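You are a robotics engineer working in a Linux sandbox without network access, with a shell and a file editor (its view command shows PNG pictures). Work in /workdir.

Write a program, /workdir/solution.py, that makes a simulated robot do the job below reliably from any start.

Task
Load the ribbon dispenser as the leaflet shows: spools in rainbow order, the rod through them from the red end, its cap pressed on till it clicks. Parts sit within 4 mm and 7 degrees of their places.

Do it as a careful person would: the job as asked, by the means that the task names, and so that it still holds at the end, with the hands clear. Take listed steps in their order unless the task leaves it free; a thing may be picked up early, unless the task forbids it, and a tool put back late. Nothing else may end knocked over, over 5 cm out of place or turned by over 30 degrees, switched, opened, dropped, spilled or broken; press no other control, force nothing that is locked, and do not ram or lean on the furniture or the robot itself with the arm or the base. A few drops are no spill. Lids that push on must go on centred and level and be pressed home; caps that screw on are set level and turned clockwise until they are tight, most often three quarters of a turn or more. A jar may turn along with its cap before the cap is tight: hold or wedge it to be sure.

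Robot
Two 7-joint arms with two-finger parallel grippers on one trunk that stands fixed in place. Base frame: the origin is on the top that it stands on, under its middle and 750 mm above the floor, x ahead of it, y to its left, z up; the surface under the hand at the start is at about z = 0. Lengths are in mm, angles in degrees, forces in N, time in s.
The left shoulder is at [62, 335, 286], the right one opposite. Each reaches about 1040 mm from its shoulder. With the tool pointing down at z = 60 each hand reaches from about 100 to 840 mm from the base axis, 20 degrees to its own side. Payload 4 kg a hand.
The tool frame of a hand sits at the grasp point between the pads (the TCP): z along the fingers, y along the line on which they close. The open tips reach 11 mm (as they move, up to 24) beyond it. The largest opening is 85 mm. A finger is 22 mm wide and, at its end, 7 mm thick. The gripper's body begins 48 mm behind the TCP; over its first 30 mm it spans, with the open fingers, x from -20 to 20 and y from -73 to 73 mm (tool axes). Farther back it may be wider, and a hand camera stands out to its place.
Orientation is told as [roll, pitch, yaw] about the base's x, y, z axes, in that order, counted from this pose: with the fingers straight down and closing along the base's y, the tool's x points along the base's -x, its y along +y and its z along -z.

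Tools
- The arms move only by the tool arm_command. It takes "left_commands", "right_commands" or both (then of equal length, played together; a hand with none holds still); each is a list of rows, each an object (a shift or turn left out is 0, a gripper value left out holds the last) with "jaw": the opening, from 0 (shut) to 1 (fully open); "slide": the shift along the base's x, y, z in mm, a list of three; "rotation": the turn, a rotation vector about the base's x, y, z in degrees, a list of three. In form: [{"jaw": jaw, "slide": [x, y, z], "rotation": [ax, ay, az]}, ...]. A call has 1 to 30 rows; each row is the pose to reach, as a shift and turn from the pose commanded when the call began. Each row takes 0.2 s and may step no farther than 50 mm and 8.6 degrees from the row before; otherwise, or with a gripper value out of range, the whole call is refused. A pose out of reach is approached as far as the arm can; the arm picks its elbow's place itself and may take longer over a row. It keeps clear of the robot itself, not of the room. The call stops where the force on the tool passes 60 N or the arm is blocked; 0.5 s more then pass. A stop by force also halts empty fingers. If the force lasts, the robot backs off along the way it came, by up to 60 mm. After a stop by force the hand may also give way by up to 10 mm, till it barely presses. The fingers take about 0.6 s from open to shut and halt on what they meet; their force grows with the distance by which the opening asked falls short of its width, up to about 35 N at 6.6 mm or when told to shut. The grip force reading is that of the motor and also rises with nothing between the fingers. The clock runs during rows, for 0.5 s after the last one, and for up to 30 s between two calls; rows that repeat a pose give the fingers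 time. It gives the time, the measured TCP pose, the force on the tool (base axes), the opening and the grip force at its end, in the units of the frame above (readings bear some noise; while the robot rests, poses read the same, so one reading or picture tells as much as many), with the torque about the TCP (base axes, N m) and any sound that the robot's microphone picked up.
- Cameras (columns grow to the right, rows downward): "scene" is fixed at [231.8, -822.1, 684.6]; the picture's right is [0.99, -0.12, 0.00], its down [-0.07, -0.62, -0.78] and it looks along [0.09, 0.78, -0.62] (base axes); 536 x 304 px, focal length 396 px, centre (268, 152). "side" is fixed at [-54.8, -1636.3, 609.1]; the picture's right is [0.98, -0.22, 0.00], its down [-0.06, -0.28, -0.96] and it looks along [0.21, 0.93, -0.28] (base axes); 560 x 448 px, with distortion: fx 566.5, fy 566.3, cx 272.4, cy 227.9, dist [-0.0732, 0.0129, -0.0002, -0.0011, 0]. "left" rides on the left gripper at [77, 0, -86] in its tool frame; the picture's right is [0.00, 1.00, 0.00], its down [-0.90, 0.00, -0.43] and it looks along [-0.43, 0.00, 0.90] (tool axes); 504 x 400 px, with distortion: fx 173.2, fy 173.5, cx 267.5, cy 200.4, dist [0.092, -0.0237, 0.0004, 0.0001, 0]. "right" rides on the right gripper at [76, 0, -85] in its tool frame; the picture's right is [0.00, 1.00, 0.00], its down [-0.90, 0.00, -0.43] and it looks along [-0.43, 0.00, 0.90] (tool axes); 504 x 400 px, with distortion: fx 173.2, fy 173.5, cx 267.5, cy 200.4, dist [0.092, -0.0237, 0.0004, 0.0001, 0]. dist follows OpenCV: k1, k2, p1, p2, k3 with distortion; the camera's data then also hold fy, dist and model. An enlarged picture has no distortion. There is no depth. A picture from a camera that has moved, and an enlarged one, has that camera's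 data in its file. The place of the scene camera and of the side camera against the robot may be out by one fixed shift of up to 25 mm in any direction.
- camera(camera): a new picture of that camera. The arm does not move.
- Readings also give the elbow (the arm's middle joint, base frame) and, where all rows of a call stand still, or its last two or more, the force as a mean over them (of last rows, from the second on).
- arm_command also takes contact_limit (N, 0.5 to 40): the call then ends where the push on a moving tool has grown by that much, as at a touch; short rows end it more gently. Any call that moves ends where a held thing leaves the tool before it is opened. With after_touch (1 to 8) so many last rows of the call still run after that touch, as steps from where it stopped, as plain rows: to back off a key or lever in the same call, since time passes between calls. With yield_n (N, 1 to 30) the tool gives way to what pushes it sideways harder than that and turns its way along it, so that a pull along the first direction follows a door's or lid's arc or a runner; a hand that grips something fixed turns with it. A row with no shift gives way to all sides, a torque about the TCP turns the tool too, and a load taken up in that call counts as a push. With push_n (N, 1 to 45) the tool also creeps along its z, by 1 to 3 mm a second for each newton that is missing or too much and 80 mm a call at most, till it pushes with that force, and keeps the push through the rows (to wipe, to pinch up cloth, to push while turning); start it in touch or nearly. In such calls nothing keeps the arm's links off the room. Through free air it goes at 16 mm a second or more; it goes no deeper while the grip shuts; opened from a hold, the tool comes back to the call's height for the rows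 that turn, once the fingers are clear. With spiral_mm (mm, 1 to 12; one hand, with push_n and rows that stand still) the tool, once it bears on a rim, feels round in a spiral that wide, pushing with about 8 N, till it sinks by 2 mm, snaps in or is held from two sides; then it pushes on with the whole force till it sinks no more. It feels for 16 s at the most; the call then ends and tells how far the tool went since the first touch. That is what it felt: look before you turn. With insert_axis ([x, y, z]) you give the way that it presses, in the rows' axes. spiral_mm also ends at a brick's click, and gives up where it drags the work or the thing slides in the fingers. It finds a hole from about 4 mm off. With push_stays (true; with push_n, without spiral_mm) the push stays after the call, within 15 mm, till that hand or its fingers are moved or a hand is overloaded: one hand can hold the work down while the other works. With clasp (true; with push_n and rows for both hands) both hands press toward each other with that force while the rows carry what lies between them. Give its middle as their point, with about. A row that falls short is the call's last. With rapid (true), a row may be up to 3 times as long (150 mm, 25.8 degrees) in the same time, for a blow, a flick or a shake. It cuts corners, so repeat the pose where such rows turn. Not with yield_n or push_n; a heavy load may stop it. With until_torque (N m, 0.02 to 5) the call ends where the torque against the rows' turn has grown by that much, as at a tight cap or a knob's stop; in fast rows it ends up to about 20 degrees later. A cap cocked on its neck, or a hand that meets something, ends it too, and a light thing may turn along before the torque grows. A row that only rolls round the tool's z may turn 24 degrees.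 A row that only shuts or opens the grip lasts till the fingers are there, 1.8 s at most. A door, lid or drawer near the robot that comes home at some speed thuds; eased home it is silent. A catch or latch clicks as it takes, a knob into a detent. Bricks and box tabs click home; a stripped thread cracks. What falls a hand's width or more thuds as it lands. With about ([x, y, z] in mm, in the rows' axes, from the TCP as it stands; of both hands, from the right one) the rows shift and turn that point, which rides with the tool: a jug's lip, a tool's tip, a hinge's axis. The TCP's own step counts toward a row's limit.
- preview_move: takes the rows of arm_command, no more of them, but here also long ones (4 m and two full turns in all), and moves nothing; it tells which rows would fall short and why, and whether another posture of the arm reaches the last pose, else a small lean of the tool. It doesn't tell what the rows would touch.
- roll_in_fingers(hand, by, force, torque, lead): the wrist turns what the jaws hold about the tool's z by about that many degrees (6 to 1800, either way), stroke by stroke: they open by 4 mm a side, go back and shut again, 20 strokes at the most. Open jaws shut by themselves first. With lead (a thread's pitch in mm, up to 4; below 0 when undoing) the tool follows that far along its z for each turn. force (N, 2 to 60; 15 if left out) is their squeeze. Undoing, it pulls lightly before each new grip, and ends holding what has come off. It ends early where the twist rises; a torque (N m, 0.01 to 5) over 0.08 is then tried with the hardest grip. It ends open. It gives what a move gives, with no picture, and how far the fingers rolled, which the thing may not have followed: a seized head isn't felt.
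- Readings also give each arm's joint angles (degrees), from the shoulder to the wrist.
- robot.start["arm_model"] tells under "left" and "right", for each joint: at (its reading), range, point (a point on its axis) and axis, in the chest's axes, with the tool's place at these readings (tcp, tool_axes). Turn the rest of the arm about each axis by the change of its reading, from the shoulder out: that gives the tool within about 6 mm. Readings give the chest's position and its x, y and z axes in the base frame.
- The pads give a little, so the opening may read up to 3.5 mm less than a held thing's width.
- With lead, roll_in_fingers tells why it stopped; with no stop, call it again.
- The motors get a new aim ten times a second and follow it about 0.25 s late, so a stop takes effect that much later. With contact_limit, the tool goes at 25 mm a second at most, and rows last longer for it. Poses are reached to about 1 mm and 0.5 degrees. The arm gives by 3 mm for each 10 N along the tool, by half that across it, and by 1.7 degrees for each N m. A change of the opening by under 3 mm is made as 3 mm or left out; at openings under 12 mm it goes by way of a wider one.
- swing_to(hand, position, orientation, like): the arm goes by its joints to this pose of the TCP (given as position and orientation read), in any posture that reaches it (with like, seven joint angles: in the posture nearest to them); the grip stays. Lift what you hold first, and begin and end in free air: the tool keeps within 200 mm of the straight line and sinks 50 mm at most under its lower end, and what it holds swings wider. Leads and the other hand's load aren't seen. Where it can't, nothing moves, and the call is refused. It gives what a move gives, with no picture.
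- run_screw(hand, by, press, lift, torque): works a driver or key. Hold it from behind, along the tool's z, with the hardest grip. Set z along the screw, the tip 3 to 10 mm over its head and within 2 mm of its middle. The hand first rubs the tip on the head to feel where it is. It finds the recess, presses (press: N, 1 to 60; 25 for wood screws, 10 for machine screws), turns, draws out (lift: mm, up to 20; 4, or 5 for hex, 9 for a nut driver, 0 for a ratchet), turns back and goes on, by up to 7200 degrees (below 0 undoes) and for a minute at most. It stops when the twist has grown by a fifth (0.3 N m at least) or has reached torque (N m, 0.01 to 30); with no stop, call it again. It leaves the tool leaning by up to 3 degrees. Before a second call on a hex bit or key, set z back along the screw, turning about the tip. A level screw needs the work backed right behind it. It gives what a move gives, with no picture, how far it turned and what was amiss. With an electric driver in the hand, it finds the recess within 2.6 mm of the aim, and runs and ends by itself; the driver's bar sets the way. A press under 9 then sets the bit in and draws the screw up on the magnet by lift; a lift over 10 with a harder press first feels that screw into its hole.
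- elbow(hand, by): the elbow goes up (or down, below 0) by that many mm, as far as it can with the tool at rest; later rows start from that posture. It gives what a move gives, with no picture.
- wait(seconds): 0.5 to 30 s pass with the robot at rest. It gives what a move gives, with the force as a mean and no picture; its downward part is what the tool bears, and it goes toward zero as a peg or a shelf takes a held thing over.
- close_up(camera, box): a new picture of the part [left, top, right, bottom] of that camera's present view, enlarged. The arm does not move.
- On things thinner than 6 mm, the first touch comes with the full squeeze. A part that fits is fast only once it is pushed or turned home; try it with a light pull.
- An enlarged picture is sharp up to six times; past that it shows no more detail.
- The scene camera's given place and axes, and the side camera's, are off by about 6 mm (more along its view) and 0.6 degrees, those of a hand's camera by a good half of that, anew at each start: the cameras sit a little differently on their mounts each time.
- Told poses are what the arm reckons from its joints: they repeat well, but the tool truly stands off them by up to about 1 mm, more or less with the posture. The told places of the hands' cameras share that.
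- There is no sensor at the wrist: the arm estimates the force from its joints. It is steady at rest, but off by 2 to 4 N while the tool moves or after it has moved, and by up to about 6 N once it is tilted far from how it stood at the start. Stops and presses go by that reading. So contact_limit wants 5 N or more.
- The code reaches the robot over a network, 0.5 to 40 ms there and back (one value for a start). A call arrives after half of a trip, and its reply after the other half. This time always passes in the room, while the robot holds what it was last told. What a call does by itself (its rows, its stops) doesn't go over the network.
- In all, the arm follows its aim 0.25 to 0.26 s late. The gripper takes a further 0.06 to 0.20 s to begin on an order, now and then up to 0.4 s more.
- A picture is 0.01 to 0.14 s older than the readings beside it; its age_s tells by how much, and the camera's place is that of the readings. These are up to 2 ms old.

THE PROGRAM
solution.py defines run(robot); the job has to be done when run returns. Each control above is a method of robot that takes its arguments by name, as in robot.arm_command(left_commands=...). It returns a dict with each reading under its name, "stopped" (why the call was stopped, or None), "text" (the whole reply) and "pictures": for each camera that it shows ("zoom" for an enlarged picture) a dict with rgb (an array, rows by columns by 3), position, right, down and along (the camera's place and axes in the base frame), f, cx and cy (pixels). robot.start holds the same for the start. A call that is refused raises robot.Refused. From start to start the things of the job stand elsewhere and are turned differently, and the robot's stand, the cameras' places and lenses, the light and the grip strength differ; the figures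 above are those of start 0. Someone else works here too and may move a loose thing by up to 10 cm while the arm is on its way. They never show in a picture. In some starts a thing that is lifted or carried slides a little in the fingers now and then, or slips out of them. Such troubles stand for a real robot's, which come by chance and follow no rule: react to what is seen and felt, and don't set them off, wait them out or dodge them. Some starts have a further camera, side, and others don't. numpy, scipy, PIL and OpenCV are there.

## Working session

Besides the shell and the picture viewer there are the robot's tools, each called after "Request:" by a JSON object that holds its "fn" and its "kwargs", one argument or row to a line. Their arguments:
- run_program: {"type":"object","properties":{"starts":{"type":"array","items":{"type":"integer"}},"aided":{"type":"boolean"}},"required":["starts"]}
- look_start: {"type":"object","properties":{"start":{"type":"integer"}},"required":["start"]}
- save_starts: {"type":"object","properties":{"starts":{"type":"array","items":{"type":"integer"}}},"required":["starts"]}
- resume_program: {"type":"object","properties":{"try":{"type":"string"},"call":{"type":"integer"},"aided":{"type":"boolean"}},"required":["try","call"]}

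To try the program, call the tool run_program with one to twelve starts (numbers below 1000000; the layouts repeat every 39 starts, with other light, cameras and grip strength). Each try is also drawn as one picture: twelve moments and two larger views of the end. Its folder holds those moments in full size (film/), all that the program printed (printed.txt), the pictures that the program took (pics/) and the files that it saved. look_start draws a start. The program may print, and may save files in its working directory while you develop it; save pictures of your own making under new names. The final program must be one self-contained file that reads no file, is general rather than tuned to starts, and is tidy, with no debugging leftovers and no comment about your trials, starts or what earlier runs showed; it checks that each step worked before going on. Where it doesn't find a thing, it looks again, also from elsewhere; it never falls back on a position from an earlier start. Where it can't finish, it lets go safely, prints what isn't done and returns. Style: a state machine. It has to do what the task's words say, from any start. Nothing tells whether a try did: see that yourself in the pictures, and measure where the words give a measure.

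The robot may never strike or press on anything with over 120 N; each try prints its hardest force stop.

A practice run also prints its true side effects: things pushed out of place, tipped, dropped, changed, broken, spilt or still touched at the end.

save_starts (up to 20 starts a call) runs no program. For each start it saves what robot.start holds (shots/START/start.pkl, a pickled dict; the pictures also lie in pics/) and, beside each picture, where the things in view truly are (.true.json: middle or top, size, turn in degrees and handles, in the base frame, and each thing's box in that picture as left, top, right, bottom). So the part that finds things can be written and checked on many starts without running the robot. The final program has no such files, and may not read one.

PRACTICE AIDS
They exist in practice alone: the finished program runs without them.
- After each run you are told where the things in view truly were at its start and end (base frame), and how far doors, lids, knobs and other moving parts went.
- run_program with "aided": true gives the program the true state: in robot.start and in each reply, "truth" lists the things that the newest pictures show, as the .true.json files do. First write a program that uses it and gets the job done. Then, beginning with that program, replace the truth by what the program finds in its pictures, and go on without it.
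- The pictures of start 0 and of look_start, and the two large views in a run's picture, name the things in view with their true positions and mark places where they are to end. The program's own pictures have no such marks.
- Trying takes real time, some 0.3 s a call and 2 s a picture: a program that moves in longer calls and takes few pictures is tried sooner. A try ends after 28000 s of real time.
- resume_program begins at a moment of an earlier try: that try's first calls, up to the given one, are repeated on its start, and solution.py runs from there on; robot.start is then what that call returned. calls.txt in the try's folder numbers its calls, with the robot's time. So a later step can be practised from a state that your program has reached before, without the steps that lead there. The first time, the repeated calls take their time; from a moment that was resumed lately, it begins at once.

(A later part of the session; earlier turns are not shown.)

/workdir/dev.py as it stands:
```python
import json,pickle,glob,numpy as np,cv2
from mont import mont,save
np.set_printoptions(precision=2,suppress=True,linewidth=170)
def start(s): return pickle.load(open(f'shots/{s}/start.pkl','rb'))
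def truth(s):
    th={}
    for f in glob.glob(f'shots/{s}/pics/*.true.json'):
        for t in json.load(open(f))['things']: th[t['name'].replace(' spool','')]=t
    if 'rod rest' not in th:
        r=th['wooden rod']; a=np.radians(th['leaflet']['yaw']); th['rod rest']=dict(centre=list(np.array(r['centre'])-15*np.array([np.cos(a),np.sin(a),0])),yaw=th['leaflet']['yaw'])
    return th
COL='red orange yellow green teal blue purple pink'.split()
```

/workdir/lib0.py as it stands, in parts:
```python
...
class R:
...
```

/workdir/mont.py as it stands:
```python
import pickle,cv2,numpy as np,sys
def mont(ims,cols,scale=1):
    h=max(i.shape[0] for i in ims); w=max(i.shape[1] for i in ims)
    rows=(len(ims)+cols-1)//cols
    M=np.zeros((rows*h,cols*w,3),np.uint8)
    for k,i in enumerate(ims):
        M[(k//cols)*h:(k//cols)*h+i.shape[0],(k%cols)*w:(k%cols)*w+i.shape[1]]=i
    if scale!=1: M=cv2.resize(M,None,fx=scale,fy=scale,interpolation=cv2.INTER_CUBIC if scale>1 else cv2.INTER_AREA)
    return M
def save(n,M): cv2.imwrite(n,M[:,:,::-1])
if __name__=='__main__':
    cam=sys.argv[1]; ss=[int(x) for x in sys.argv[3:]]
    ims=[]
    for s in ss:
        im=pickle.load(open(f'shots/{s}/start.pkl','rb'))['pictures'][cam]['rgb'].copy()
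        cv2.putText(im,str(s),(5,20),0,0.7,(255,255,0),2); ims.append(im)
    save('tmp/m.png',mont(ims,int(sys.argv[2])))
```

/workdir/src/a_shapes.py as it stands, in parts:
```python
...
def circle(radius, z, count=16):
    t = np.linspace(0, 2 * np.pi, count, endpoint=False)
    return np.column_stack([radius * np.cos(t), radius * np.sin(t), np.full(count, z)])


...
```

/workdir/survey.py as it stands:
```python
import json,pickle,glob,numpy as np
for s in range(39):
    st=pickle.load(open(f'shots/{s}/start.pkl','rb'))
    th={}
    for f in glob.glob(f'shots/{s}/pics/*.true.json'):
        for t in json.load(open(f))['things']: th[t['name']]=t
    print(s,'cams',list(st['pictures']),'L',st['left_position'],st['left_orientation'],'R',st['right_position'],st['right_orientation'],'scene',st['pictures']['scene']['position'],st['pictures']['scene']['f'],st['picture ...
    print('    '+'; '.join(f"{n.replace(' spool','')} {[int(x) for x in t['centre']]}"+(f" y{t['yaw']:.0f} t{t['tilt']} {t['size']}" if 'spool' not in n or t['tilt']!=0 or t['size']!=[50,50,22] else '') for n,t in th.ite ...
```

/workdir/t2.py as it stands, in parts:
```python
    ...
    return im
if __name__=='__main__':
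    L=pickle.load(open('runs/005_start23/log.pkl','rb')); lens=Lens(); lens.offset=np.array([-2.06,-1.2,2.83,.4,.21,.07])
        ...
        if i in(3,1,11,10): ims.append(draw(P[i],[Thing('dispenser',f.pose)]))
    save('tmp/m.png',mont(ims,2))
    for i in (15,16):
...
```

```bash
cd /workdir; python survey.py; cat solution.py; cat shots/0/pics/000_scene.true.json | head -c 2500; python -c "
import pickle
s=pickle.load(open('shots/0/start.pkl','rb'));print(s.keys());print(s['arm_model']['left']);print({k:v for k,v in s['pictures']['left'].items() if k!='rgb'})"
```

```text
0 cams ['scene', 'right', 'left', 'side'] L [542.4, 29.7, 300.4] [0.0, 0.0, 0.0] R [445.1, -386.4, 323.7] [0.0, 0.0, 0.1] scene [ 231.8 -822.1  684.6] 396.0 (304, 536, 3) 173.2 (400, 504, 3) chest [0.0, 0.1, 285.9]
    ribbon dispenser [332, -74, 29] y-78 t0 [241.0, 80.0, 57.0]; red [180, -294, 11]; orange [266, 184, 11]; yellow [156, -207, 11]; green [128, 25, 11]; teal [414, 193, 11]; blue [358, -367, 11]; purple [287, 341, 11]; pink [439, -328, 11]; wooden rod [445, -50, 28] y-168 t90 [24.0, 24.0, 282.0]; end cap [446, -232, 13] y15 t0 [24.0, 24.0, 25.0]; leaflet [639, -9, 133] y-78 t0 [420.0, 193.0, 265.0]; rod rest [442, -35, 15] y-78 t0 [170.0, 40.0, 30.0]; flameless candle [501, -709, 32] y-79 t0 [38.0, 38.0, 64.0]
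1 cams ['scene', 'right', 'left', 'side'] L [487.1, 394.4, 285.9] [0.0, 0.0, 0.0] R [376.2, -1.3, 321.4] [0.0, -0.1, 0.0] scene [1324.6  883.9 1335.8] 417.6 (304, 536, 3) 173.2 (400, 504, 3) chest [0.1, 0.0, 286.0]
    ribbon dispenser [495, 98, 29] y-163 t0 [241.0, 80.0, 57.0]; red [380, 276, 11]; orange [795, 249, 11]; yellow [292, 55, 11]; green [590, 259, 11]; teal [721, 191, 11]; blue [217, -19, 11]; purple [707, 346, 11]; pink [326, 203, 11]; wooden rod [528, -13, 28] y107 t90 [24.0, 24.0, 282.0]; end cap [170, 131, 13] y43 t0 [24.0, 24.0, 25.0]; rod rest [542, -7, 15] y-163 t0 [170.0, 40.0, 30.0]; leaflet [586, -202, 133] y-163 t0 [420.0, 193.0, 265.0]
2 cams ['scene', 'right', 'left', 'side'] L [376.0, -15.0, 274.3] [0.0, 0.0, 0.1] R [457.9, -429.2, 311.3] [-0.1, -0.1, 0.1] scene [-172.1  208.3  857. ] 306.8 (304, 536, 3) 173.2 (400, 504, 3) chest [0.0, -0.3, 285.7]
    ribbon dispenser [258, -143, 29] y-77 t0 [241.0, 80.0, 57.0]; red [470, -475, 11]; orange [437, 246, 11]; yellow [229, -521, 11]; green [373, 142, 11]; teal [176, 156, 11]; blue [193, -314, 11]; purple [96, 216, 11]; pink [434, -376, 11]; wooden rod [370, -117, 28] y-167 t90 [24.0, 24.0, 282.0]; end cap [287, -350, 13] y88 t0 [24.0, 24.0, 25.0]; leaflet [563, -73, 133] y-77 t0 [420.0, 193.0, 265.0]; rod rest [366, -103, 15] y-77 t0 [170.0, 40.0, 30.0]
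3 cams ['scene', 'right', 'left', 'side'] L [436.2, 144.1, 296.5] [0.0, 0.0, 0.0] R [502.2, -368.2, 336.5] [0.0, 0.0, 0.0] scene [ 143.6 -691.8  678.8] 307.5 (304, 536, 3) 173.2 (400, 504, 3) chest [0.2, -0.1, 285.9]
    ribbon dispenser [174, -89, 29] y43 t0 [241.0, 80.0, 57.0]; red [366, -397, 11]; orange [314, 333, 11]; yellow [322, -250, 11]; green [218, 141, 11]; teal [323, 186, 11]; blue [485, -355, 11]; purple [415, 348, 11]; pink [336, -72, 11]; wooden rod [444, 23, 28] y-169 t90 [24.0, 24.0, 282.0]; end cap [431, -241, 13] y-131 t0 [24.0, 24.0, 25.0]; leaflet [638, 61, 133] y-79 t0 [420.0, 193.0, 265.0]; rod rest [440, 37, 15] y-79 t0 [170.0, 40.0, 30.0]; flameless candle [501, -639, 32] y-79 t0 [38.0, 38.0, 64.0]
4 cams ['scene', 'right', 'left', 'side'] L [374.5, -36.9, 252.6] [0.0, 0.0, 0.0] R [438.9, -451.9, 340.2] [0.0, 0.0, 0.1] scene [-176.5  141.1  861.3] 296.1 (304, 536, 3) 173.2 (400, 504, 3) chest [0.1, -0.1, 285.8]
    ribbon dispenser [330, -141, 29] y-79 t0 [241.0, 80.0, 57.0]; red [141, -263, 11]; orange [174, 128, 11]; yellow [405, -421, 11]; green [135, -74, 11]; teal [199, 34, 11]; blue [325, -352, 11]; purple [263, 220, 11]; pink [537, -378, 11]; wooden rod [444, -119, 28] y-169 t90 [24.0, 24.0, 282.0]; end cap [329, -444, 13] y-127 t0 [24.0, 24.0, 25.0]; rod rest [440, -104, 15] y-79 t0 [170.0, 40.0, 30.0]; leaflet [638, -81, 133] y-79 t0 [420.0, 193.0, 265.0]
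5 cams ['scene', 'right', 'left', 'side'] L [436.9, 143.5, 287.1] [0.0, 0.0, 0.0] R [490.2, -234.6, 264.6] [0.0, 0.0, 0.0] scene [-101.3  272.1  843.4] 315.7 (304, 536, 3) 173.2 (400, 504, 3) chest [0.0, 0.1, 285.7]
    ribbon dispenser [326, -16, 29] y-78 t0 [241.0, 80.0, 57.0]; red [438, -282, 11]; orange [366, 314, 11]; yellow [177, -225, 11]; green [207, 112, 11]; teal [390, 218, 11]; blue [483, -376, 11]; purple [100, 133, 11]; pink [260, -192, 11]; wooden rod [439, 9, 28] y-168 t90 [24.0, 24.0, 282.0]; end cap [200, -95, 13] y-27 t0 [24.0, 24.0, 25.0]; leaflet [632, 52, 133] y-78 t0 [420.0, 193.0, 265.0]; rod rest [435, 24, 15] y-78 t0 [170.0, 40.0, 30.0]
6 cams ['scene', 'right', 'left', 'side'] L [376.0, -15.5, 340.6] [-0.1, 0.0, 0.2] R [459.4, -524.8, 287.0] [0.0, -0.1, 0.0] scene [-354.   224.5  697.9] 351.4 (304, 536, 3) 173.2 (400, 504, 3) chest [-0.0, 0.1, 285.8]
    ribbon dispenser [260, -70, 29] y-79 t0 [241.0, 80.0, 57.0]; red [216, -308, 11]; orange [140, 66, 11]; yellow [120, -212, 11]; green [192, 189, 11]; teal [337, 223, 11]; blue [158, -364, 11]; purple [69, 148, 11]; pink [394, -328, 11]; wooden rod [373, -48, 28] y-169 t90 [24.0, 24.0, 282.0]; end cap [275, -440, 13] y121 t0 [24.0, 24.0, 25.0]; leaflet [568, -10, 133] y-79 t0 [420.0, 193.0, 265.0]; flameless candle [430, -709, 32] y-79 t0 [38.0, 38.0, 64.0]; rod rest [370, -33, 15] y-79 t0 [170.0, 40.0, 30.0]; corner post [385, -820, 80] y11 t0 [18.0, 18.0, 147.0]; candle cup [332, -729, 9] y-79 t0 [48.0, 48.0, 17.0]
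7 cams ['scene', 'right', 'left', 'side'] L [375.2, -31.8, 263.9] [0.0, 0.0, 0.0] R [437.7, -641.7, 306.5] [0.0, 0.1, 0.0] scene [-264.   339.5  881.5] 283.0 (304, 536, 3) 173.2 (400, 504, 3) chest [0.1, 0.0, 285.7]
    ribbon dispenser [330, -141, 29] y-79 t0 [241.0, 80.0, 57.0]; red [190, -222, 11]; orange [48, 183, 11]; yellow [187, -457, 11]; green [175, -14, 11]; teal [329, 138, 11]; blue [400, -444, 11]; purple [400, 84, 11]; pink [587, -407, 11]; wooden rod [444, -119, 28] y-169 t90 [24.0, 24.0, 282.0]; end cap [292, -435, 13] y-168 t0 [24.0, 24.0, 25.0]; rod rest [440, -104, 15] y-79 t0 [170.0, 40.0, 30.0]; leaflet [638, -81, 133] y-79 t0 [420.0, 193.0, 265.0]; flameless candle [500, -780, 32] y-79 t0 [38.0, 38.0, 64.0]; corner post [456, -891, 80] y11 t0 [18.0, 18.0, 147.0]; candle cup [402, -799, 9] y-79 t0 [48.0, 48.0, 17.0]
8 cams ['scene', 'right', 'left', 'side'] L [543.4, 11.1, 282.4] [0.1, 0.0, 0.0] R [516.7, -512.1, 283.0] [0.0, 0.0, 0.1] scene [-337.6  234.5  798.1] 323.7 (304, 536, 3) 173.2 (400, 504, 3) chest [-0.2, 0.1, 285.8]
    ribbon dispenser [326, -54, 29] y-77 t0 [241.0, 80.0, 57.0]; red [230, -165, 11]; orange [452, 310, 11]; yellow [438, -311, 11]; green [117, -8, 11]; teal [364, 172, 11]; blue [309, -246, 11]; purple [70, 177, 11]; pink [188, -425, 11]; wooden rod [438, -28, 28] y-167 t90 [24.0, 24.0, 282.0]; end cap [301, -330, 13] y-170 t0 [24.0, 24.0, 25.0]; leaflet [631, 17, 133] y-77 t0 [420.0, 193.0, 265.0]; rod rest [434, -13, 15] y-77 t0 [170.0, 40.0, 30.0]; flameless candle [501, -709, 32] y-79 t0 [38.0, 38.0, 64.0]; candle cup [403, -729, 9] y-79 t0 [48.0, 48.0, 17.0]; corner post [456, -820, 80] y11 t0 [18.0, 18.0, 147.0]
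9 cams ['scene', 'right', 'left', 'side'] L [449.9, 93.0, 250.6] [0.1, 0.1, 0.1] R [514.1, -392.5, 312.1] [0.0, 0.0, 0.0] scene [ 332.6 -771.6  652.9] 390.8 (304, 536, 3) 173.2 (400, 504, 3) chest [-0.1, -0.0, 285.7]
    ribbon dispenser [169, -33, 29] y-131 t0 [241.0, 80.0, 57.0]; red [280, -191, 11]; orange [259, 202, 11]; yellow [226, -275, 11]; green [443, 263, 11]; teal [324, 305, 11]; blue [532, -276, 11]; purple [308, 89, 11]; pink [445, -309, 11]; wooden rod [431, -70, 28] y-164 t90 [24.0, 24.0, 282.0]; end cap [392, -270, 13] y-128 t0 [24.0, 24.0, 25.0]; leaflet [621, -17, 133] y-74 t0 [420.0, 193.0, 265.0]; rod rest [426, -56, 15] y-74 t0 [170.0, 40.0, 30.0]; flameless candle [501, -709, 32] y-79 t0 [38.0, 38.0, 64.0]
10 cams ['scene', 'right', 'left', 'side'] L [373.4, -44.5, 342.5] [0.0, 0.0, 0.0] R [449.5, -548.2, 304.6] [0.0, 0.0, 0.0] scene [  101.4 -1016.5   625.2] 417.6 (304, 536, 3) 173.2 (400, 504, 3) chest [0.2, 0.1, 286.0]
    ribbon dispenser [306, -165, 29] y-67 t0 [241.0, 80.0, 57.0]; red [370, -476, 11]; orange [370, 157, 11]; yellow [399, -330, 11]; green [163, 52, 11]; teal [331, 249, 11]; blue [192, -401, 11]; purple [168, 167, 11]; pink [519, -280, 11]; wooden rod [413, -120, 28] y-157 t90 [24.0, 24.0, 282.0]; end cap [475, -446, 13] y-170 t0 [24.0, 24.0, 25.0]; flameless candle [501, -709, 32] y-79 t0 [38.0, 38.0, 64.0]; leaflet [595, -43, 133] y-67 t0 [420.0, 193.0, 265.0]; rod rest [406, -107, 15] y-67 t0 [170.0, 40.0, 30.0]; candle cup [403, -729, 9] y-79 t0 [48.0, 48.0, 17.0]; corner post [456, -820, 80] y11 t0 [18.0, 18.0, 147.0]
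11 cams ['scene', 'right', 'left', 'side'] L [369.3, 71.4, 356.2] [0.0, 0.0, 0.0] R [348.9, -299.8, 345.4] [0.0, 0.0, 0.0] scene [ 697.9 -617.3  773.5] 325.7 (304, 536, 3) 173.2 (400, 504, 3) chest [0.1, -0.1, 285.8]
    ribbon dispenser [228, -99, 29] y126 t0 [241.0, 80.0, 57.0]; red [406, -212, 11]; orange [267, 194, 11]; yellow [321, -346, 11]; green [319, 278, 11]; teal [390, 163, 11]; blue [166, -255, 11]; purple [92, 85, 11]; pink [479, -401, 11]; wooden rod [444, -48, 28] y-169 t90 [24.0, 24.0, 282.0]; end cap [584, -298, 13] y16 t0 [24.0, 24.0, 25.0]; rod rest [440, -33, 15] y-79 t0 [170.0, 40.0, 30.0]; leaflet [638, -10, 133] y-79 t0 [420.0, 193.0, 265.0]
12 cams ['scene', 'right', 'left', 'side'] L [459.9, -8.4, 358.3] [0.1, 0.0, 0.0] R [413.0, -629.0, 264.5] [0.0, 0.0, 0.1] scene [-62.8 206.2 961. ] 295.6 (304, 536, 3) 173.2 (400, 504, 3) chest [0.1, -0.2, 285.8]
    ribbon dispenser [134, -177, 29] y160 t0 [241.0, 80.0, 57.0]; red [311, -251, 11]; orange [326, 138, 11]; yellow [459, -368, 11]; green [122, 55, 11]; teal [281, -25, 11]; blue [175, -377, 11]; purple [309, 278, 11]; pink [548, -418, 11]; wooden rod [444, -119, 28] y-169 t90 [24.0, 24.0, 282.0]; end cap [343, -311, 13] y45 t0 [24.0, 24.0, 25.0]; flameless candle [501, -780, 32] y-79 t0 [38.0, 38.0, 64.0]; candle cup [403, -799, 9] y-79 t0 [48.0, 48.0, 17.0]; corner post [397, -902, 80] y-79 t0 [18.0, 18.0, 147.0]; leaflet [638, -81, 133] y-79 t0 [420.0, 193.0, 265.0]
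13 cams ['scene', 'right', 'left', 'side'] L [452.6, 82.6, 272.2] [0.0, 0.0, 0.1] R [481.6, -251.7, 274.1] [0.1, 0.0, 0.1] scene [-300.1  224.8  762.3] 417.6 (304, 536, 3) 173.2 (400, 504, 3) chest [-0.0, 0.1, 285.8]
    ribbon dispenser [330, -70, 29] y-79 t0 [241.0, 80.0, 57.0]; red [193, -214, 11]; orange [404, 192, 11]; yellow [392, -281, 11]; green [356, 278, 11]; teal [206, 119, 11]; blue [171, -115, 11]; purple [292, 216, 11]; pink [232, -345, 11]; wooden rod [444, -48, 28] y-169 t90 [24.0, 24.0, 282.0]; end cap [506, -247, 13] y-164 t0 [24.0, 24.0, 25.0]; leaflet [638, -10, 133] y-79 t0 [420.0, 193.0, 265.0]; rod rest [440, -33, 15] y-79 t0 [170.0, 40.0, 30.0]
14 cams ['scene', 'right', 'left', 'side'] L [376.4, -2.3, 261.6] [0.0, 0.0, 0.0] R [397.2, -584.1, 314.2] [0.0, -0.1, 0.0] scene [  34.9 -883.8  725. ] 375.7 (304, 536, 3) 173.2 (400, 504, 3) chest [0.1, -0.1, 286.0]
    ribbon dispenser [324, -143, 29] y-80 t0 [241.0, 80.0, 57.0]; red [527, -380, 11]; orange [186, 178, 11]; yellow [324, -434, 11]; green [363, 256, 11]; teal [399, 146, 11]; blue [179, -277, 11]; purple [335, 77, 11]; pink [264, -530, 11]; wooden rod [438, -122, 28] y-170 t90 [24.0, 24.0, 282.0]; end cap [452, -483, 13] y-173 t0 [24.0, 24.0, 25.0]; rod rest [435, -107, 15] y-80 t0 [170.0, 40.0, 30.0]; leaflet [633, -86, 133] y-80 t0 [420.0, 193.0, 265.0]; flameless candle [500, -780, 32] y-79 t0 [38.0, 38.0, 64.0]; candle cup [402, -799, 9] y-79 t0 [48.0, 48.0, 17.0]; corner post [456, -891, 80] y11 t0 [18.0, 18.0, 147.0]
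15 cams ['scene', 'right', 'left', 'side'] L [372.8, -44.7, 339.4] [0.0, 0.1, 0.0] R [406.3, -477.4, 322.2] [0.0, 0.0, 0.0] scene [-138.9  208.   850.6] 271.4 (304, 536, 3) 173.2 (400, 504, 3) chest [0.1, 0.0, 285.9]
    ribbon dispenser [126, -142, 29] y-66 t0 [241.0, 80.0, 57.0]; red [460, -415, 11]; orange [381, 187, 11]; yellow [358, -400, 11]; green [197, 41, 11]; teal [367, 65, 11]; blue [367, -242, 11]; purple [86, 171, 11]; pink [589, -441, 11]; wooden rod [444, -119, 28] y-169 t90 [24.0, 24.0, 282.0]; end cap [204, -319, 13] y73 t0 [24.0, 24.0, 25.0]; rod rest [440, -104, 15] y-79 t0 [170.0, 40.0, 30.0]; leaflet [638, -81, 133] y-79 t0 [420.0, 193.0, 265.0]; flameless candle [501, -780, 32] y-79 t0 [38.0, 38.0, 64.0]
16 cams ['scene', 'right', 'left', 'side'] L [446.0, 112.9, 283.6] [0.0, 0.0, 0.0] R [457.4, -293.8, 299.1] [0.0, -0.1, 0.0] scene [ 417.8 -826.9  604.9] 417.6 (304, 536, 3) 173.2 (400, 504, 3) chest [-0.0, 0.1, 285.8]
    ribbon dispenser [337, -75, 29] y-75 t0 [241.0, 80.0, 57.0]; red [454, -301, 11]; orange [392, 271, 11]; yellow [146, -244, 11]; green [236, 354, 11]; teal [191, 111, 11]; blue [557, -258, 11]; purple [131, 219, 11]; pink [312, -287, 11]; wooden rod [449, -44, 28] y-165 t90 [24.0, 24.0, 282.0]; end cap [192, -149, 13] y107 t0 [24.0, 24.0, 25.0]; leaflet [640, 8, 133] y-75 t0 [420.0, 193.0, 265.0]; rod rest [444, -30, 15] y-75 t0 [170.0, 40.0, 30.0]; flameless candle [501, -639, 32] y-79 t0 [38.0, 38.0, 64.0]
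17 cams ['scene', 'right', 'left', 'side'] L [376.5, -4.8, 271.3] [0.0, 0.0, 0.0] R [361.4, -553.4, 255.0] [0.0, 0.0, 0.0] scene [-204.   411.7  670.1] 318.9 (304, 536, 3) 173.2 (400, 504, 3) chest [-0.0, 0.2, 285.8]
    ribbon dispenser [234, -85, 29] y-81 t0 [241.0, 80.0, 57.0]; red [507, -373, 11]; orange [282, 142, 11]; yellow [298, -335, 11]; green [63, -173, 11]; teal [126, 203, 11]; blue [175, -388, 11]; purple [83, 140, 11]; pink [248, -543, 11]; wooden rod [348, -67, 28] y-171 t90 [24.0, 24.0, 282.0]; end cap [415, -256, 13] y-3 t0 [24.0, 24.0, 25.0]; leaflet [544, -35, 133] y-81 t0 [420.0, 193.0, 265.0]; rod rest [345, -52, 15] y-81 t0 [170.0, 40.0, 30.0]; flameless candle [430, -780, 32] y-79 t0 [38.0, 38.0, 64.0]; candle cup [332, -799, 9] y-79 t0 [48.0, 48.0, 17.0]; corner post [385, -891, 80] y11 t0 [18.0, 18.0, 147.0]
18 cams ['scene', 'right', 'left', 'side'] L [455.6, 431.8, 353.8] [0.0, -0.1, 0.1] R [376.0, -9.9, 285.6] [0.0, 0.0, 0.0] scene [-176.3  177.5  825.2] 333.7 (304, 536, 3) 173.2 (400, 504, 3) chest [0.0, 0.1, 286.0]
    ribbon dispenser [495, 152, 29] y-160 t0 [241.0, 80.0, 57.0]; red [353, -78, 11]; orange [694, 229, 11]; yellow [103, 108, 11]; green [903, 223, 11]; teal [769, 186, 11]; blue [427, 289, 11]; purple [871, 136, 11]; pink [257, 216, 11]; wooden rod [535, 43, 28] y110 t90 [24.0, 24.0, 282.0]; end cap [281, 61, 13] y162 t0 [24.0, 24.0, 25.0]; leaflet [603, -142, 133] y-160 t0 [420.0, 193.0, 265.0]; rod rest [549, 49, 15] y-160 t0 [170.0, 40.0, 30.0]
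19 cams ['scene', 'right', 'left', 'side'] L [535.0, -95.2, 271.4] [0.0, 0.0, 0.0] R [494.7, -543.7, 290.3] [0.0, -0.1, 0.0] scene [-143.   191.2  880.9] 290.0 (304, 536, 3) 173.2 (400, 504, 3) chest [0.0, -0.1, 285.9]
    ribbon dispenser [51, -159, 29] y-136 t0 [241.0, 80.0, 57.0]; red [199, -175, 11]; orange [388, 189, 11]; yellow [441, -356, 11]; green [138, 146, 11]; teal [211, -37, 11]; blue [256, -461, 11]; purple [319, 70, 11]; pink [430, -499, 11]; wooden rod [374, -131, 28] y-168 t90 [24.0, 24.0, 282.0]; end cap [6, -381, 13] y105 t0 [24.0, 24.0, 25.0]; leaflet [568, -90, 133] y-78 t0 [420.0, 193.0, 265.0]; rod rest [370, -116, 15] y-78 t0 [170.0, 40.0, 30.0]; flameless candle [430, -780, 32] y-79 t0 [38.0, 38.0, 64.0]; candle cup [332, -799, 9] y-79 t0 [48.0, 48.0, 17.0]; corner post [385, -891, 80] y11 t0 [18.0, 18.0, 147.0]
< truncated lines 41-70 >
...30.0]; leaflet [627, -60, 133] y-81 t0 [420.0, 193.0, 265.0]; flameless candle [501, -709, 32] y-79 t0 [38.0, 38.0, 64.0]
35 cams ['scene', 'right', 'left', 'side'] L [376.3, -22.1, 251.5] [0.0, 0.0, 0.0] R [445.9, -441.0, 252.0] [0.0, -0.1, 0.0] scene [-131.2  312.3  714.6] 321.4 (304, 536, 3) 173.2 (400, 504, 3) chest [0.1, -0.0, 285.7]
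    ribbon dispenser [276, -125, 29] y-76 t0 [241.0, 80.0, 57.0]; red [229, -343, 11]; orange [402, 169, 11]; yellow [216, -441, 11]; green [195, 128, 11]; teal [256, 201, 11]; blue [392, -425, 11]; purple [327, 88, 11]; pink [555, -395, 11]; wooden rod [388, -98, 28] y-166 t90 [24.0, 24.0, 282.0]; end cap [448, -347, 13] y106 t0 [24.0, 24.0, 25.0]; rod rest [384, -83, 15] y-76 t0 [170.0, 40.0, 30.0]; leaflet [581, -51, 133] y-76 t0 [420.0, 193.0, 265.0]; flameless candle [465, -745, 32] y-79 t0 [38.0, 38.0, 64.0]; candle cup [367, -764, 9] y-79 t0 [48.0, 48.0, 17.0]
36 cams ['scene', 'right', 'left', 'side'] L [542.8, 26.1, 345.7] [0.0, 0.0, 0.0] R [433.6, -326.8, 271.0] [-0.1, 0.0, 0.1] scene [-192.8  251.6  927.5] 391.7 (304, 536, 3) 173.2 (400, 504, 3) chest [-0.1, 0.3, 285.8]
    ribbon dispenser [295, -35, 29] y-79 t0 [241.0, 80.0, 57.0]; red [406, -380, 11]; orange [221, 197, 11]; yellow [326, -311, 11]; green [137, 63, 11]; teal [293, 372, 11]; blue [216, -339, 11]; purple [363, 282, 11]; pink [398, -211, 11]; wooden rod [409, -13, 28] y-169 t90 [24.0, 24.0, 282.0]; end cap [138, -118, 13] y-157 t0 [24.0, 24.0, 25.0]; leaflet [603, 25, 133] y-79 t0 [420.0, 193.0, 265.0]; rod rest [405, 2, 15] y-79 t0 [170.0, 40.0, 30.0]; flameless candle [465, -674, 32] y-79 t0 [38.0, 38.0, 64.0]
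37 cams ['scene', 'right', 'left', 'side'] L [436.1, 145.3, 290.6] [0.0, 0.0, 0.0] R [454.6, -299.2, 313.5] [0.1, -0.1, -0.1] scene [-124.8  232.6  906.9] 357.2 (304, 536, 3) 173.2 (400, 504, 3) chest [-0.1, 0.0, 285.7]
    ribbon dispenser [333, -75, 29] y-79 t0 [241.0, 80.0, 57.0]; red [486, -329, 11]; orange [328, 313, 11]; yellow [371, -481, 11]; green [303, 143, 11]; teal [395, 198, 11]; blue [424, -244, 11]; purple [113, 26, 11]; pink [251, -209, 11]; wooden rod [446, -52, 28] y-169 t90 [24.0, 24.0, 282.0]; end cap [167, -168, 13] y48 t0 [24.0, 24.0, 25.0]; leaflet [640, -12, 133] y-79 t0 [420.0, 193.0, 265.0]; rod rest [442, -37, 15] y-79 t0 [170.0, 40.0, 30.0]
38 cams ['scene', 'right', 'left', 'side'] L [437.0, 322.8, 353.0] [0.1, 0.0, 0.0] R [375.5, 5.6, 332.5] [0.0, 0.0, 0.1] scene [942.7 653.  750. ] 355.9 (304, 536, 3) 173.2 (400, 504, 3) chest [0.0, -0.1, 285.9]
    ribbon dispenser [454, 310, 29] y36 t0 [241.0, 80.0, 57.0]; red [393, 125, 11]; orange [877, 185, 11]; yellow [237, 239, 11]; green [728, 229, 11]; teal [654, 102, 11]; blue [322, 26, 11]; purple [774, -6, 11]; pink [183, 148, 11]; wooden rod [522, -15, 28] y105 t90 [24.0, 24.0, 282.0]; end cap [223, -79, 13] y-164 t0 [24.0, 24.0, 25.0]; rod rest [537, -10, 15] y-165 t0 [170.0, 40.0, 30.0]; leaflet [574, -206, 133] y-165 t0 [420.0, 193.0, 265.0]
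import numpy as np, cv2
from scipy.spatial.transform import Rotation as Rot
R0=np.diag([-1.,1,-1])
class R:
    def __init__(s,robot):
        s.r=robot; s.last=robot.start
        s.cmd={h:s.pose(h) for h in('left','right')}
    def pose(s,h):
        return np.array(s.last[h+'_position'],float), Rot.from_euler('xyz',s.last[h+'_orientation'],degrees=True)
    def go(s,h,p,rot=None,jaw=None,step=40,astep=8,hold=0,**kw):
        p0,r0=s.cmd[h]
        p=np.array(p,float)
        if rot is None: rot=r0
        elif not isinstance(rot,Rot): rot=Rot.from_euler('xyz',rot,degrees=True)
        dv=(rot*r0.inv()).as_rotvec(degrees=True); dp=p-p0
        n=max(1,int(np.ceil(max(np.linalg.norm(dp)/step,np.linalg.norm(dv)/astep))))
        done=0
        while done<n:
            k=min(30-hold,n-done)
            rows=[dict(slide=(dp*(i+1)/n).tolist(),rotation=(dv*(i+1)/n).tolist()) for i in range(k)]
            rows+=[dict(rows[-1]) for _ in range(hold)]
            if jaw is not None:
                for r in rows: r['jaw']=jaw
            s.last=s.r.arm_command(**{h+'_commands':rows},**kw)
            done+=k
            if s.last['stopped']: 
                print('STOP',s.last['stopped']); s.cmd[h]=s.pose(h); return s.last
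        s.cmd[h]=(p,rot)
        return s.last
    def zoom(s,cam,box):
        return s.r.close_up(camera=cam,box=list(box))
    def cam(s,h):
        p,r=s.pose(h); M=r.as_matrix()@R0
        return p+M@np.array([76.5,0,-86]), M@np.array([[0,1,0],[-.903,0,-.429],[-.429,0,.903]]).T
    def zoomat(s,h,P,half):
        c,M=s.cam(h); q=M.T@(np.array(P,float)-c)
        u=267.5+173.2*q[0]/q[2]; v=200.4+173.5*q[1]/q[2]; w=max(half*173.2/q[2],42)
        return s.zoom(h,[max(0,u-w),max(0,v-w*.79),min(504,u+w),min(400,v+w*.79)])
    def view(s,h,P,dist,pitch,yaw,off=-8):
        r=Rot.from_euler('xyz',[0,pitch,yaw],degrees=True); M=r.as_matrix()@R0
        a=np.radians(25.4+off)
        c=np.array(P,float)-dist*(M@np.array([-np.sin(a),0,np.cos(a)]))
        return s.go(h,c-M@np.array([76.5,0,-86]),r)
import numpy as np
from scipy.spatial.transform import Rotation as Rot
R0=np.diag([-1.,1,-1])
class Chain:
    def __init__(s,model,chest,axes):
        A=np.array(axes,float).T; c=np.array(chest,float)
        s.at=np.array(model['at']); s.lo,s.hi=np.array(model['range']).T
        s.pt=np.array(model['point'])@A.T+c
        ax=np.array(model['axis'])@A.T; s.ax=ax/np.linalg.norm(ax,axis=1)[:,None]
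        s.tcp=A@np.array(model['tcp'])+c
        s.M=Rot.from_matrix(A@np.array(model['tool_axes']).T).as_matrix()
        s.K=np.array([[[0,-a[2],a[1]],[a[2],0,-a[0]],[-a[1],a[0],0]] for a in s.ax]); s.K2=s.K@s.K
    def fk(s,q):
        q=np.atleast_2d(q); n=len(q); d=np.radians(q-s.at)
        R=np.broadcast_to(np.eye(3),(n,3,3)); P=np.empty((n,7,3)); X=np.empty((n,7,3)); p=np.broadcast_to(s.pt[0],(n,3))
        for j in range(7):
            P[:,j]=p; X[:,j]=R@s.ax[j]
            R=R@(np.eye(3)+np.sin(d[:,j])[:,None,None]*s.K[j]+(1-np.cos(d[:,j]))[:,None,None]*s.K2[j])
            p=p+R@((s.pt[j+1] if j<6 else s.tcp)-s.pt[j])
        return p,R@s.M,P,X
    def ik(s,p,M,q,iters=30):
        q=np.array(q,float)
        for it in range(iters):
            t,R,P,X=s.fk(q)
            e=np.concatenate([(p-t)/300,Rot.from_matrix(M@R.transpose(0,2,1)).as_rotvec()],1)
            J=np.concatenate([np.cross(X,t[:,None]-P)/300,X],2)
            dq=(J@np.linalg.solve(J.transpose(0,2,1)@J+1e-3*np.eye(6),e[...,None]))[...,0]
            dq*=np.minimum(1,.6/np.abs(dq).max(1,keepdims=True).clip(1e-9))
            q=q+np.degrees(dq); q=np.clip((q+180)%360-180,s.lo+3,s.hi-3)
        t,R,P,X=s.fk(q)
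        ok=(np.linalg.norm(p-t,axis=1)<.5)&(Rot.from_matrix(M@R.transpose(0,2,1)).magnitude()<.005)
        return q,ok,P
class X(R):
    def __init__(s,robot):
        super().__init__(robot); st=robot.start; s.rng=np.random.default_rng(0); s.log=[]
        s.C={h:Chain(st['arm_model'][h],st['chest position'],st['chest axes']) for h in('left','right')}
    def sw(s,h,p,o):
        c=s.C[h]; M=Rot.from_euler('xyz',o,degrees=True).as_matrix()@R0; q0=np.array(s.last[h+'_joint angles'])
        q,ok,P=c.ik(np.array(p,float),M,q0+s.rng.normal(0,50,(300,7)))
        cost=-P[:,3,2]+0.5*np.abs(q-q0).max(1)+1e4*~ok+3*np.maximum(0,np.abs(P[:,3,1])-380)+5*np.maximum(0,np.maximum(c.lo+15-q,q-c.hi+15)).sum(1); like=q[np.argmin(cost)]
        try: s.last=s.r.swing_to(hand=h,position=list(map(float,p)),orientation=list(map(float,o)),like=like.tolist())
        except s.r.Refused as e: print('refused',e); s.go(h,p,o); return
        s.cmd[h]=s.pose(h)
        if s.last['stopped']: print(s.last['stopped'])
    def say(s,h,tag,name=None):
        L=s.last; extra=[l for l in L['text'].split('\n') if not l.startswith(('left_','right_','chest','time_s','left joints','right joints'))]
        print(tag,L['time_s'],L[h+'_position'],L[h+'_orientation'],'F',L[h+'_force'],'gap',L[h+'_finger_gap'],L[h+'_finger_force'],extra)
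    def shot(s,h,P,half,names=()):
        o=s.zoomat(h,P,half); s.log.append((h,s.pose(h)[0],s.pose(h)[1].as_matrix(),o['pictures']['zoom']))
        for t in o.get('truth',[]):
            if any(n in t['name'] for n in names): print('   truth',t['name'],t['centre'],t['yaw'],t['tilt'])
def TM(o): return Rot.from_euler('xyz',o,degrees=True).as_matrix()@R0
import pickle
def run(robot):
    np.set_printoptions(precision=1,suppress=True,linewidth=150)
    r=X(robot); up=np.array([0,0,1.])
    n=np.array([.866,0,-.5]); hh=np.array([.5,0,.866])
    D=np.array([283.6,2.7,0])
    def pick(h,name,xy,yaw,zc,g,op):
        o=[0,60,yaw]; M=TM(o); p=np.array([*xy,zc])-M@g
        r.sw(h,p+up*70,o); r.go(h,p+up*70,o,jaw=op,hold=2); r.shot(h,[*xy,zc],60)
        r.go(h,p,o,step=25,hold=1); r.say(h,'down'); r.go(h,p,o,jaw=0,hold=1); r.say(h,'shut')
        r.go(h,p+up*80,o,step=25,hold=1); r.say(h,'lift'); r.shot(h,[*xy,zc+80],45,[name])
    for name,xy,yaw,sy,py in [('purple',(157,153),0,95.7,90),('teal',(322,264),20,68.75,-90)]:
        g=-10.5*n+12*hh
        pick('left',name,xy,yaw,11,g,.8)
        o=[0,-30,py]; p=D+[0,sy,46]-TM(o)@g
        r.sw('left',p+up*60,o); r.shot('left',D+[0,sy,80],80,[name])
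        r.go('left',p,o,step=15,hold=1); r.say('left','in'); r.shot('left',D+[0,sy,46],60,[name,'disp'])
        r.go('left',p,o,jaw=.72,hold=2); r.go('left',p+up*80,o,step=25); r.say('left','out'); r.shot('left',D+[0,sy,41],60,[name,'disp'])
    # rod
    K=np.array([399.2,131,28]); o=[0,0,90]; p=K+up*12
    r.sw('left',p+up*80,o); r.go('left',p+up*80,o,jaw=.55,hold=2); r.go('left',p,o,step=25,hold=1); r.go('left',p,o,jaw=0,hold=1); r.say('left','rod')
    r.go('left',p+up*70,o,step=20); r.shot('left',K+up*70,100,['rod'])
    t=np.array([D[0],D[1]+120.5+269.5+12,41+12]); r.go('left',t+up*57,o,step=30); r.go('left',t,o,step=20,hold=1)
    E=D+[0,120,41]; oo=[0,-10,60]; r.sw('right',E+[-10,-60,130],oo); r.shot('right',E,60,['rod'])
    for d in (40,130,230,266):
        r.go('left',t-[0,d,0],o,step=10,contact_limit=10); r.say('left','push %d'%d); r.shot('right',E,100,['rod','disp','teal','purple'])
        if d==130: r.sw('right',[300,-200,250],[0,0,30])
    g=-9*n+12*hh
    pick('right','cap',(238,-244),-45,12.5,g,.55)
    o=[0,-30,90]; p=D+[0,-120.5-12.5-45,41]-TM(o)@g
    r.sw('right',p+up*60,o); r.go('right',p,o,step=20,hold=1); r.shot('right',D+[0,-140,41],60,['cap','rod','disp'])
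    r.go('right',p+[0,36,0],o,step=5,contact_limit=10); r.say('right','cap'); 
    for k in range(8):
        r.go('right',r.cmd['right'][0]+[0,3,0],o,hold=2); r.say('right','press'); print(r.last['left_position'],r.last['left_force'])
        if abs(r.last['right_force'][1])>28: break
    r.shot('right',D+[0,-140,41],60,['cap','rod','disp'])
    r.go('right',r.pose('right')[0],o,jaw=.5,hold=2); r.go('right',r.pose('right')[0]+up*100,o)
    r.go('left',r.cmd['left'][0],jaw=.5,hold=2); r.go('left',r.cmd['left'][0]+up*100)
    r.shot('right',D+[0,-120,41],60,['cap','rod','disp']);r.shot('left',D+[0,120,41],60)
    r.sw('right',[330,-120,250],[0,-60,-180+20]); r.shot('right',[0,0,150],300)
    pickle.dump(r.log,open('log.pkl','wb'))
{"time_s": 0.0, "things": [{"name": "ribbon dispenser", "centre": [332.0, -74.0, 29.0], "size": [241.0, 80.0, 57.0], "yaw": -78.0, "tilt": 0, "foot_top_z": [0.0, 57.0], "box": [241, 126, 304, 208]}, {"name": "red spool", "centre": [180.0, -294.0, 11.0], "size": [50.0, 50.0, 22.0], "yaw": 172.0, "tilt": 0, "foot_top_z": [0.0, 22.0], "box": [197, 232, 223, 258]}, {"name": "orange spool", "centre": [266.0, 184.0, 11.0], "size": [50.0, 50.0, 22.0], "yaw": -171.0, "tilt": 0, "foot_top_z": [0.0, 22.0], "box": [229, 107, 246, 122]}, {"name": "yellow spool", "centre": [156.0, -207.0, 11.0], "size": [50.0, 50.0, 22.0], "yaw": 126.0, "tilt": 0, "foot_top_z": [0.0, 22.0], "box": [186, 203, 210, 227]}, {"name": "green spool", "centre": [128.0, 25.0, 11.0], "size": [50.0, 50.0, 22.0], "yaw": 19.0, "tilt": 0, "foot_top_z": [0.0, 22.0], "box": [179, 142, 199, 160]}, {"name": "teal spool", "centre": [414.0, 193.0, 11.0], "size": [50.0, 50.0, 22.0], "yaw": 48.0, "tilt": 0, "foot_top_z": [0.0, 22.0], "box": [277, 102, 294, 117]}, {"name": "blue spool", "centre":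 [358.0, -367.0, 11.0], "size": [50.0, 50.0, 22.0], "yaw": 161.0, "tilt": 0, "foot_top_z": [0.0, 22.0], "box": [290, 251, 317, 280]}, {"name": "purple spool", "centre": [287.0, 341.0, 11.0], "size": [50.0, 50.0, 22.0], "yaw": -46.0, "tilt": 0, "foot_top_z": [0.0, 22.0], "box": [233, 82, 248, 95]}, {"name": "pink spool", "centre": [439.0, -328.0, 11.0], "size": [50.0, 50.0, 22.0], "yaw": 64.0, "tilt": 0, "foot_top_z": [0.0, 22.0], "box": [326, 232, 352, 259]}, {"name": "wooden rod", "centre": [445.0, -50.0, 28.0], "size": [24.0, 24.0, 282.0], "yaw": -168.0, "tilt": 90, "foot_top_z": [14.0, 42.0], "box": [289, 121, 339, 191]}, {"name": "end cap", "centre": [446.0, -232.0, 13.0], "size": [24.0, 24.0, 25.0], "yaw": 15.0, "tilt": 0, "foot_top_z": [0.0, 25.0], "box": [324, 203, 336, 218]}, {"name": "leaflet", "centre": [639.0, -9.0, 133.0], "size": [420.0, 193.0, 265.0], "yaw": -78.0, "tilt": 0, "foot_top_z": [0.0, 265.0], "box": [315, 60, 485, 208]}, {"name": "rod rest", "centre": [442.0, -35.0, 15.0], "size": [170.0, 40.0, 30.0], "yaw": -78.0, "tilt": 0, "foot_top_z": [0.0, 30.0], "box": [291, 132, 331, 181]}, {"name": "flameless candle", "centre": [501.0, -709.0, 32.0], "size": [38.0, 38.0, 64.0], "yaw": -79.0, "tilt": 0, "foot_top_z": [0.0, 64.0]}]}dict_keys(['stopped', 'text', 'time_s', 'left_position', 'left_orientation', 'left_force', 'left_moment', 'left_finger_gap', 'left_finger_force', 'left_joint angles', 'left_elbow', 'right_position', 'right_orientation', 'right_force', 'right_moment', 'right_finger_gap', 'right_finger_force', 'right_joint angles', 'right_elbow', 'chest position', 'chest axes', 'pictures', 'arm_model'])
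{'at': [23.75, 38.5, -18.32, 54.38, 11.34, 88.59, 141.46], 'range': [[-175.0, 175.0], [-126.0, 126.0], [-175.0, 175.0], [2.0, 145.0], [-175.0, 175.0], [-117.0, 117.0], [-175.0, 175.0]], 'point': [[60.0, 330.0, -128.3], [62.2, 334.9, 0.0], [184.6, 288.0, 164.7], [300.6, 230.4, 330.6], [459.7, 95.6, 326.7], [542.4, 29.5, 324.1], [542.4, 29.4, 156.6]], 'axis': [[0.0, 0.0, -1.0], [0.4027, 0.9153, 0.0], [0.5698, -0.2507, 0.7826], [0.6075, 0.7699, -0.1957], [0.7818, -0.6231, -0.0246], [0.6233, 0.782, 0.0009], [0.0006, 0.0007, -1.0]], 'slides': [False, False, False, False, False, False, False], 'tcp': [542.5, 29.5, 14.6], 'tool_axes': [[-1.0, 0.0004, -0.0006], [0.0004, 1.0, 0.0007], [0.0006, 0.0007, -1.0]]}
{'position': array([465.8,  29.1, 387.2]), 'right': array([1.4e-03, 1.0e+00, 5.0e-04]), 'down': array([ 0.9032, -0.0014,  0.4291]), 'along': array([ 4.291e-01, -2.000e-04, -9.032e-01]), 'f': 173.2, 'cx': 267.5, 'cy': 200.4, 'fy': 173.5, 'dist': array([ 0.092 , -0.0237,  0.0004,  0.0001,  0.    ]), 'model': 'radial', 'age_s': 0.021}
```

View /workdir/start0/pics/000_scene.png

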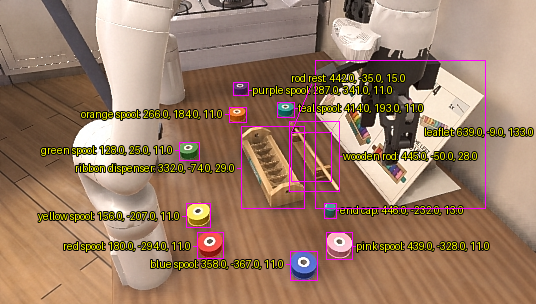

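```bash
cd /workdir; cat > top.py <<'E'
from dev import *
import sys
RGB=dict(red=(220,40,40),orange=(255,140,0),yellow=(230,220,0),green=(30,150,30),teal=(0,160,160),blue=(50,80,220),purple=(120,40,160),pink=(255,160,200))
def px(p): return (int(170-p[1]*.25),int(270-p[0]*.25))
def rect(im,c,sx,sy,yaw,col,th=1):
    a=np.radians(yaw); R=np.array([[np.cos(a),-np.sin(a)],[np.sin(a),np.cos(a)]])
    P=np.array([[-1,-1],[1,-1],[1,1],[-1,1]])*[sx/2,sy/2]@R.T+c[:2]
    cv2.polylines(im,[np.array([px(p) for p in P])],True,col,th); return P
def top(s):
    th=truth(s); im=np.full((310,400,3),255,np.uint8)
    for c in ((60,330),(60,-330),(0,0)): cv2.circle(im,px(c),12,(100,100,100),-1)
    for k,t in th.items():
        if k in RGB: cv2.circle(im,px(t['centre']),6,RGB[k],-1)
        elif k=='end cap': cv2.circle(im,px(t['centre']),3,(0,0,0),-1)
        elif k=='wooden rod': pass
        else:
            P=rect(im,np.array(t['centre']),*t.get('size',[170,40])[:2],t['yaw'],(150,100,50))
            if 'disp' in k: cv2.line(im,px(P[0]),px(P[3]),(255,0,0),2); cv2.line(im,px(P[0]),px(P[1]),(0,160,160),2)
    cv2.putText(im,str(s),(5,20),0,.7,(0,0,0),2); cv2.rectangle(im,(0,0),(399,309),(0,0,0)); return im
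if __name__=='__main__': save('tmp/m.png',mont([top(int(s)) for s in sys.argv[1:]],4))
E
python top.py 1 3 9 11 12 15 17 18 19 20 21 24 26 27 28 33 34 38 7 23
```

```text
(no output)
```

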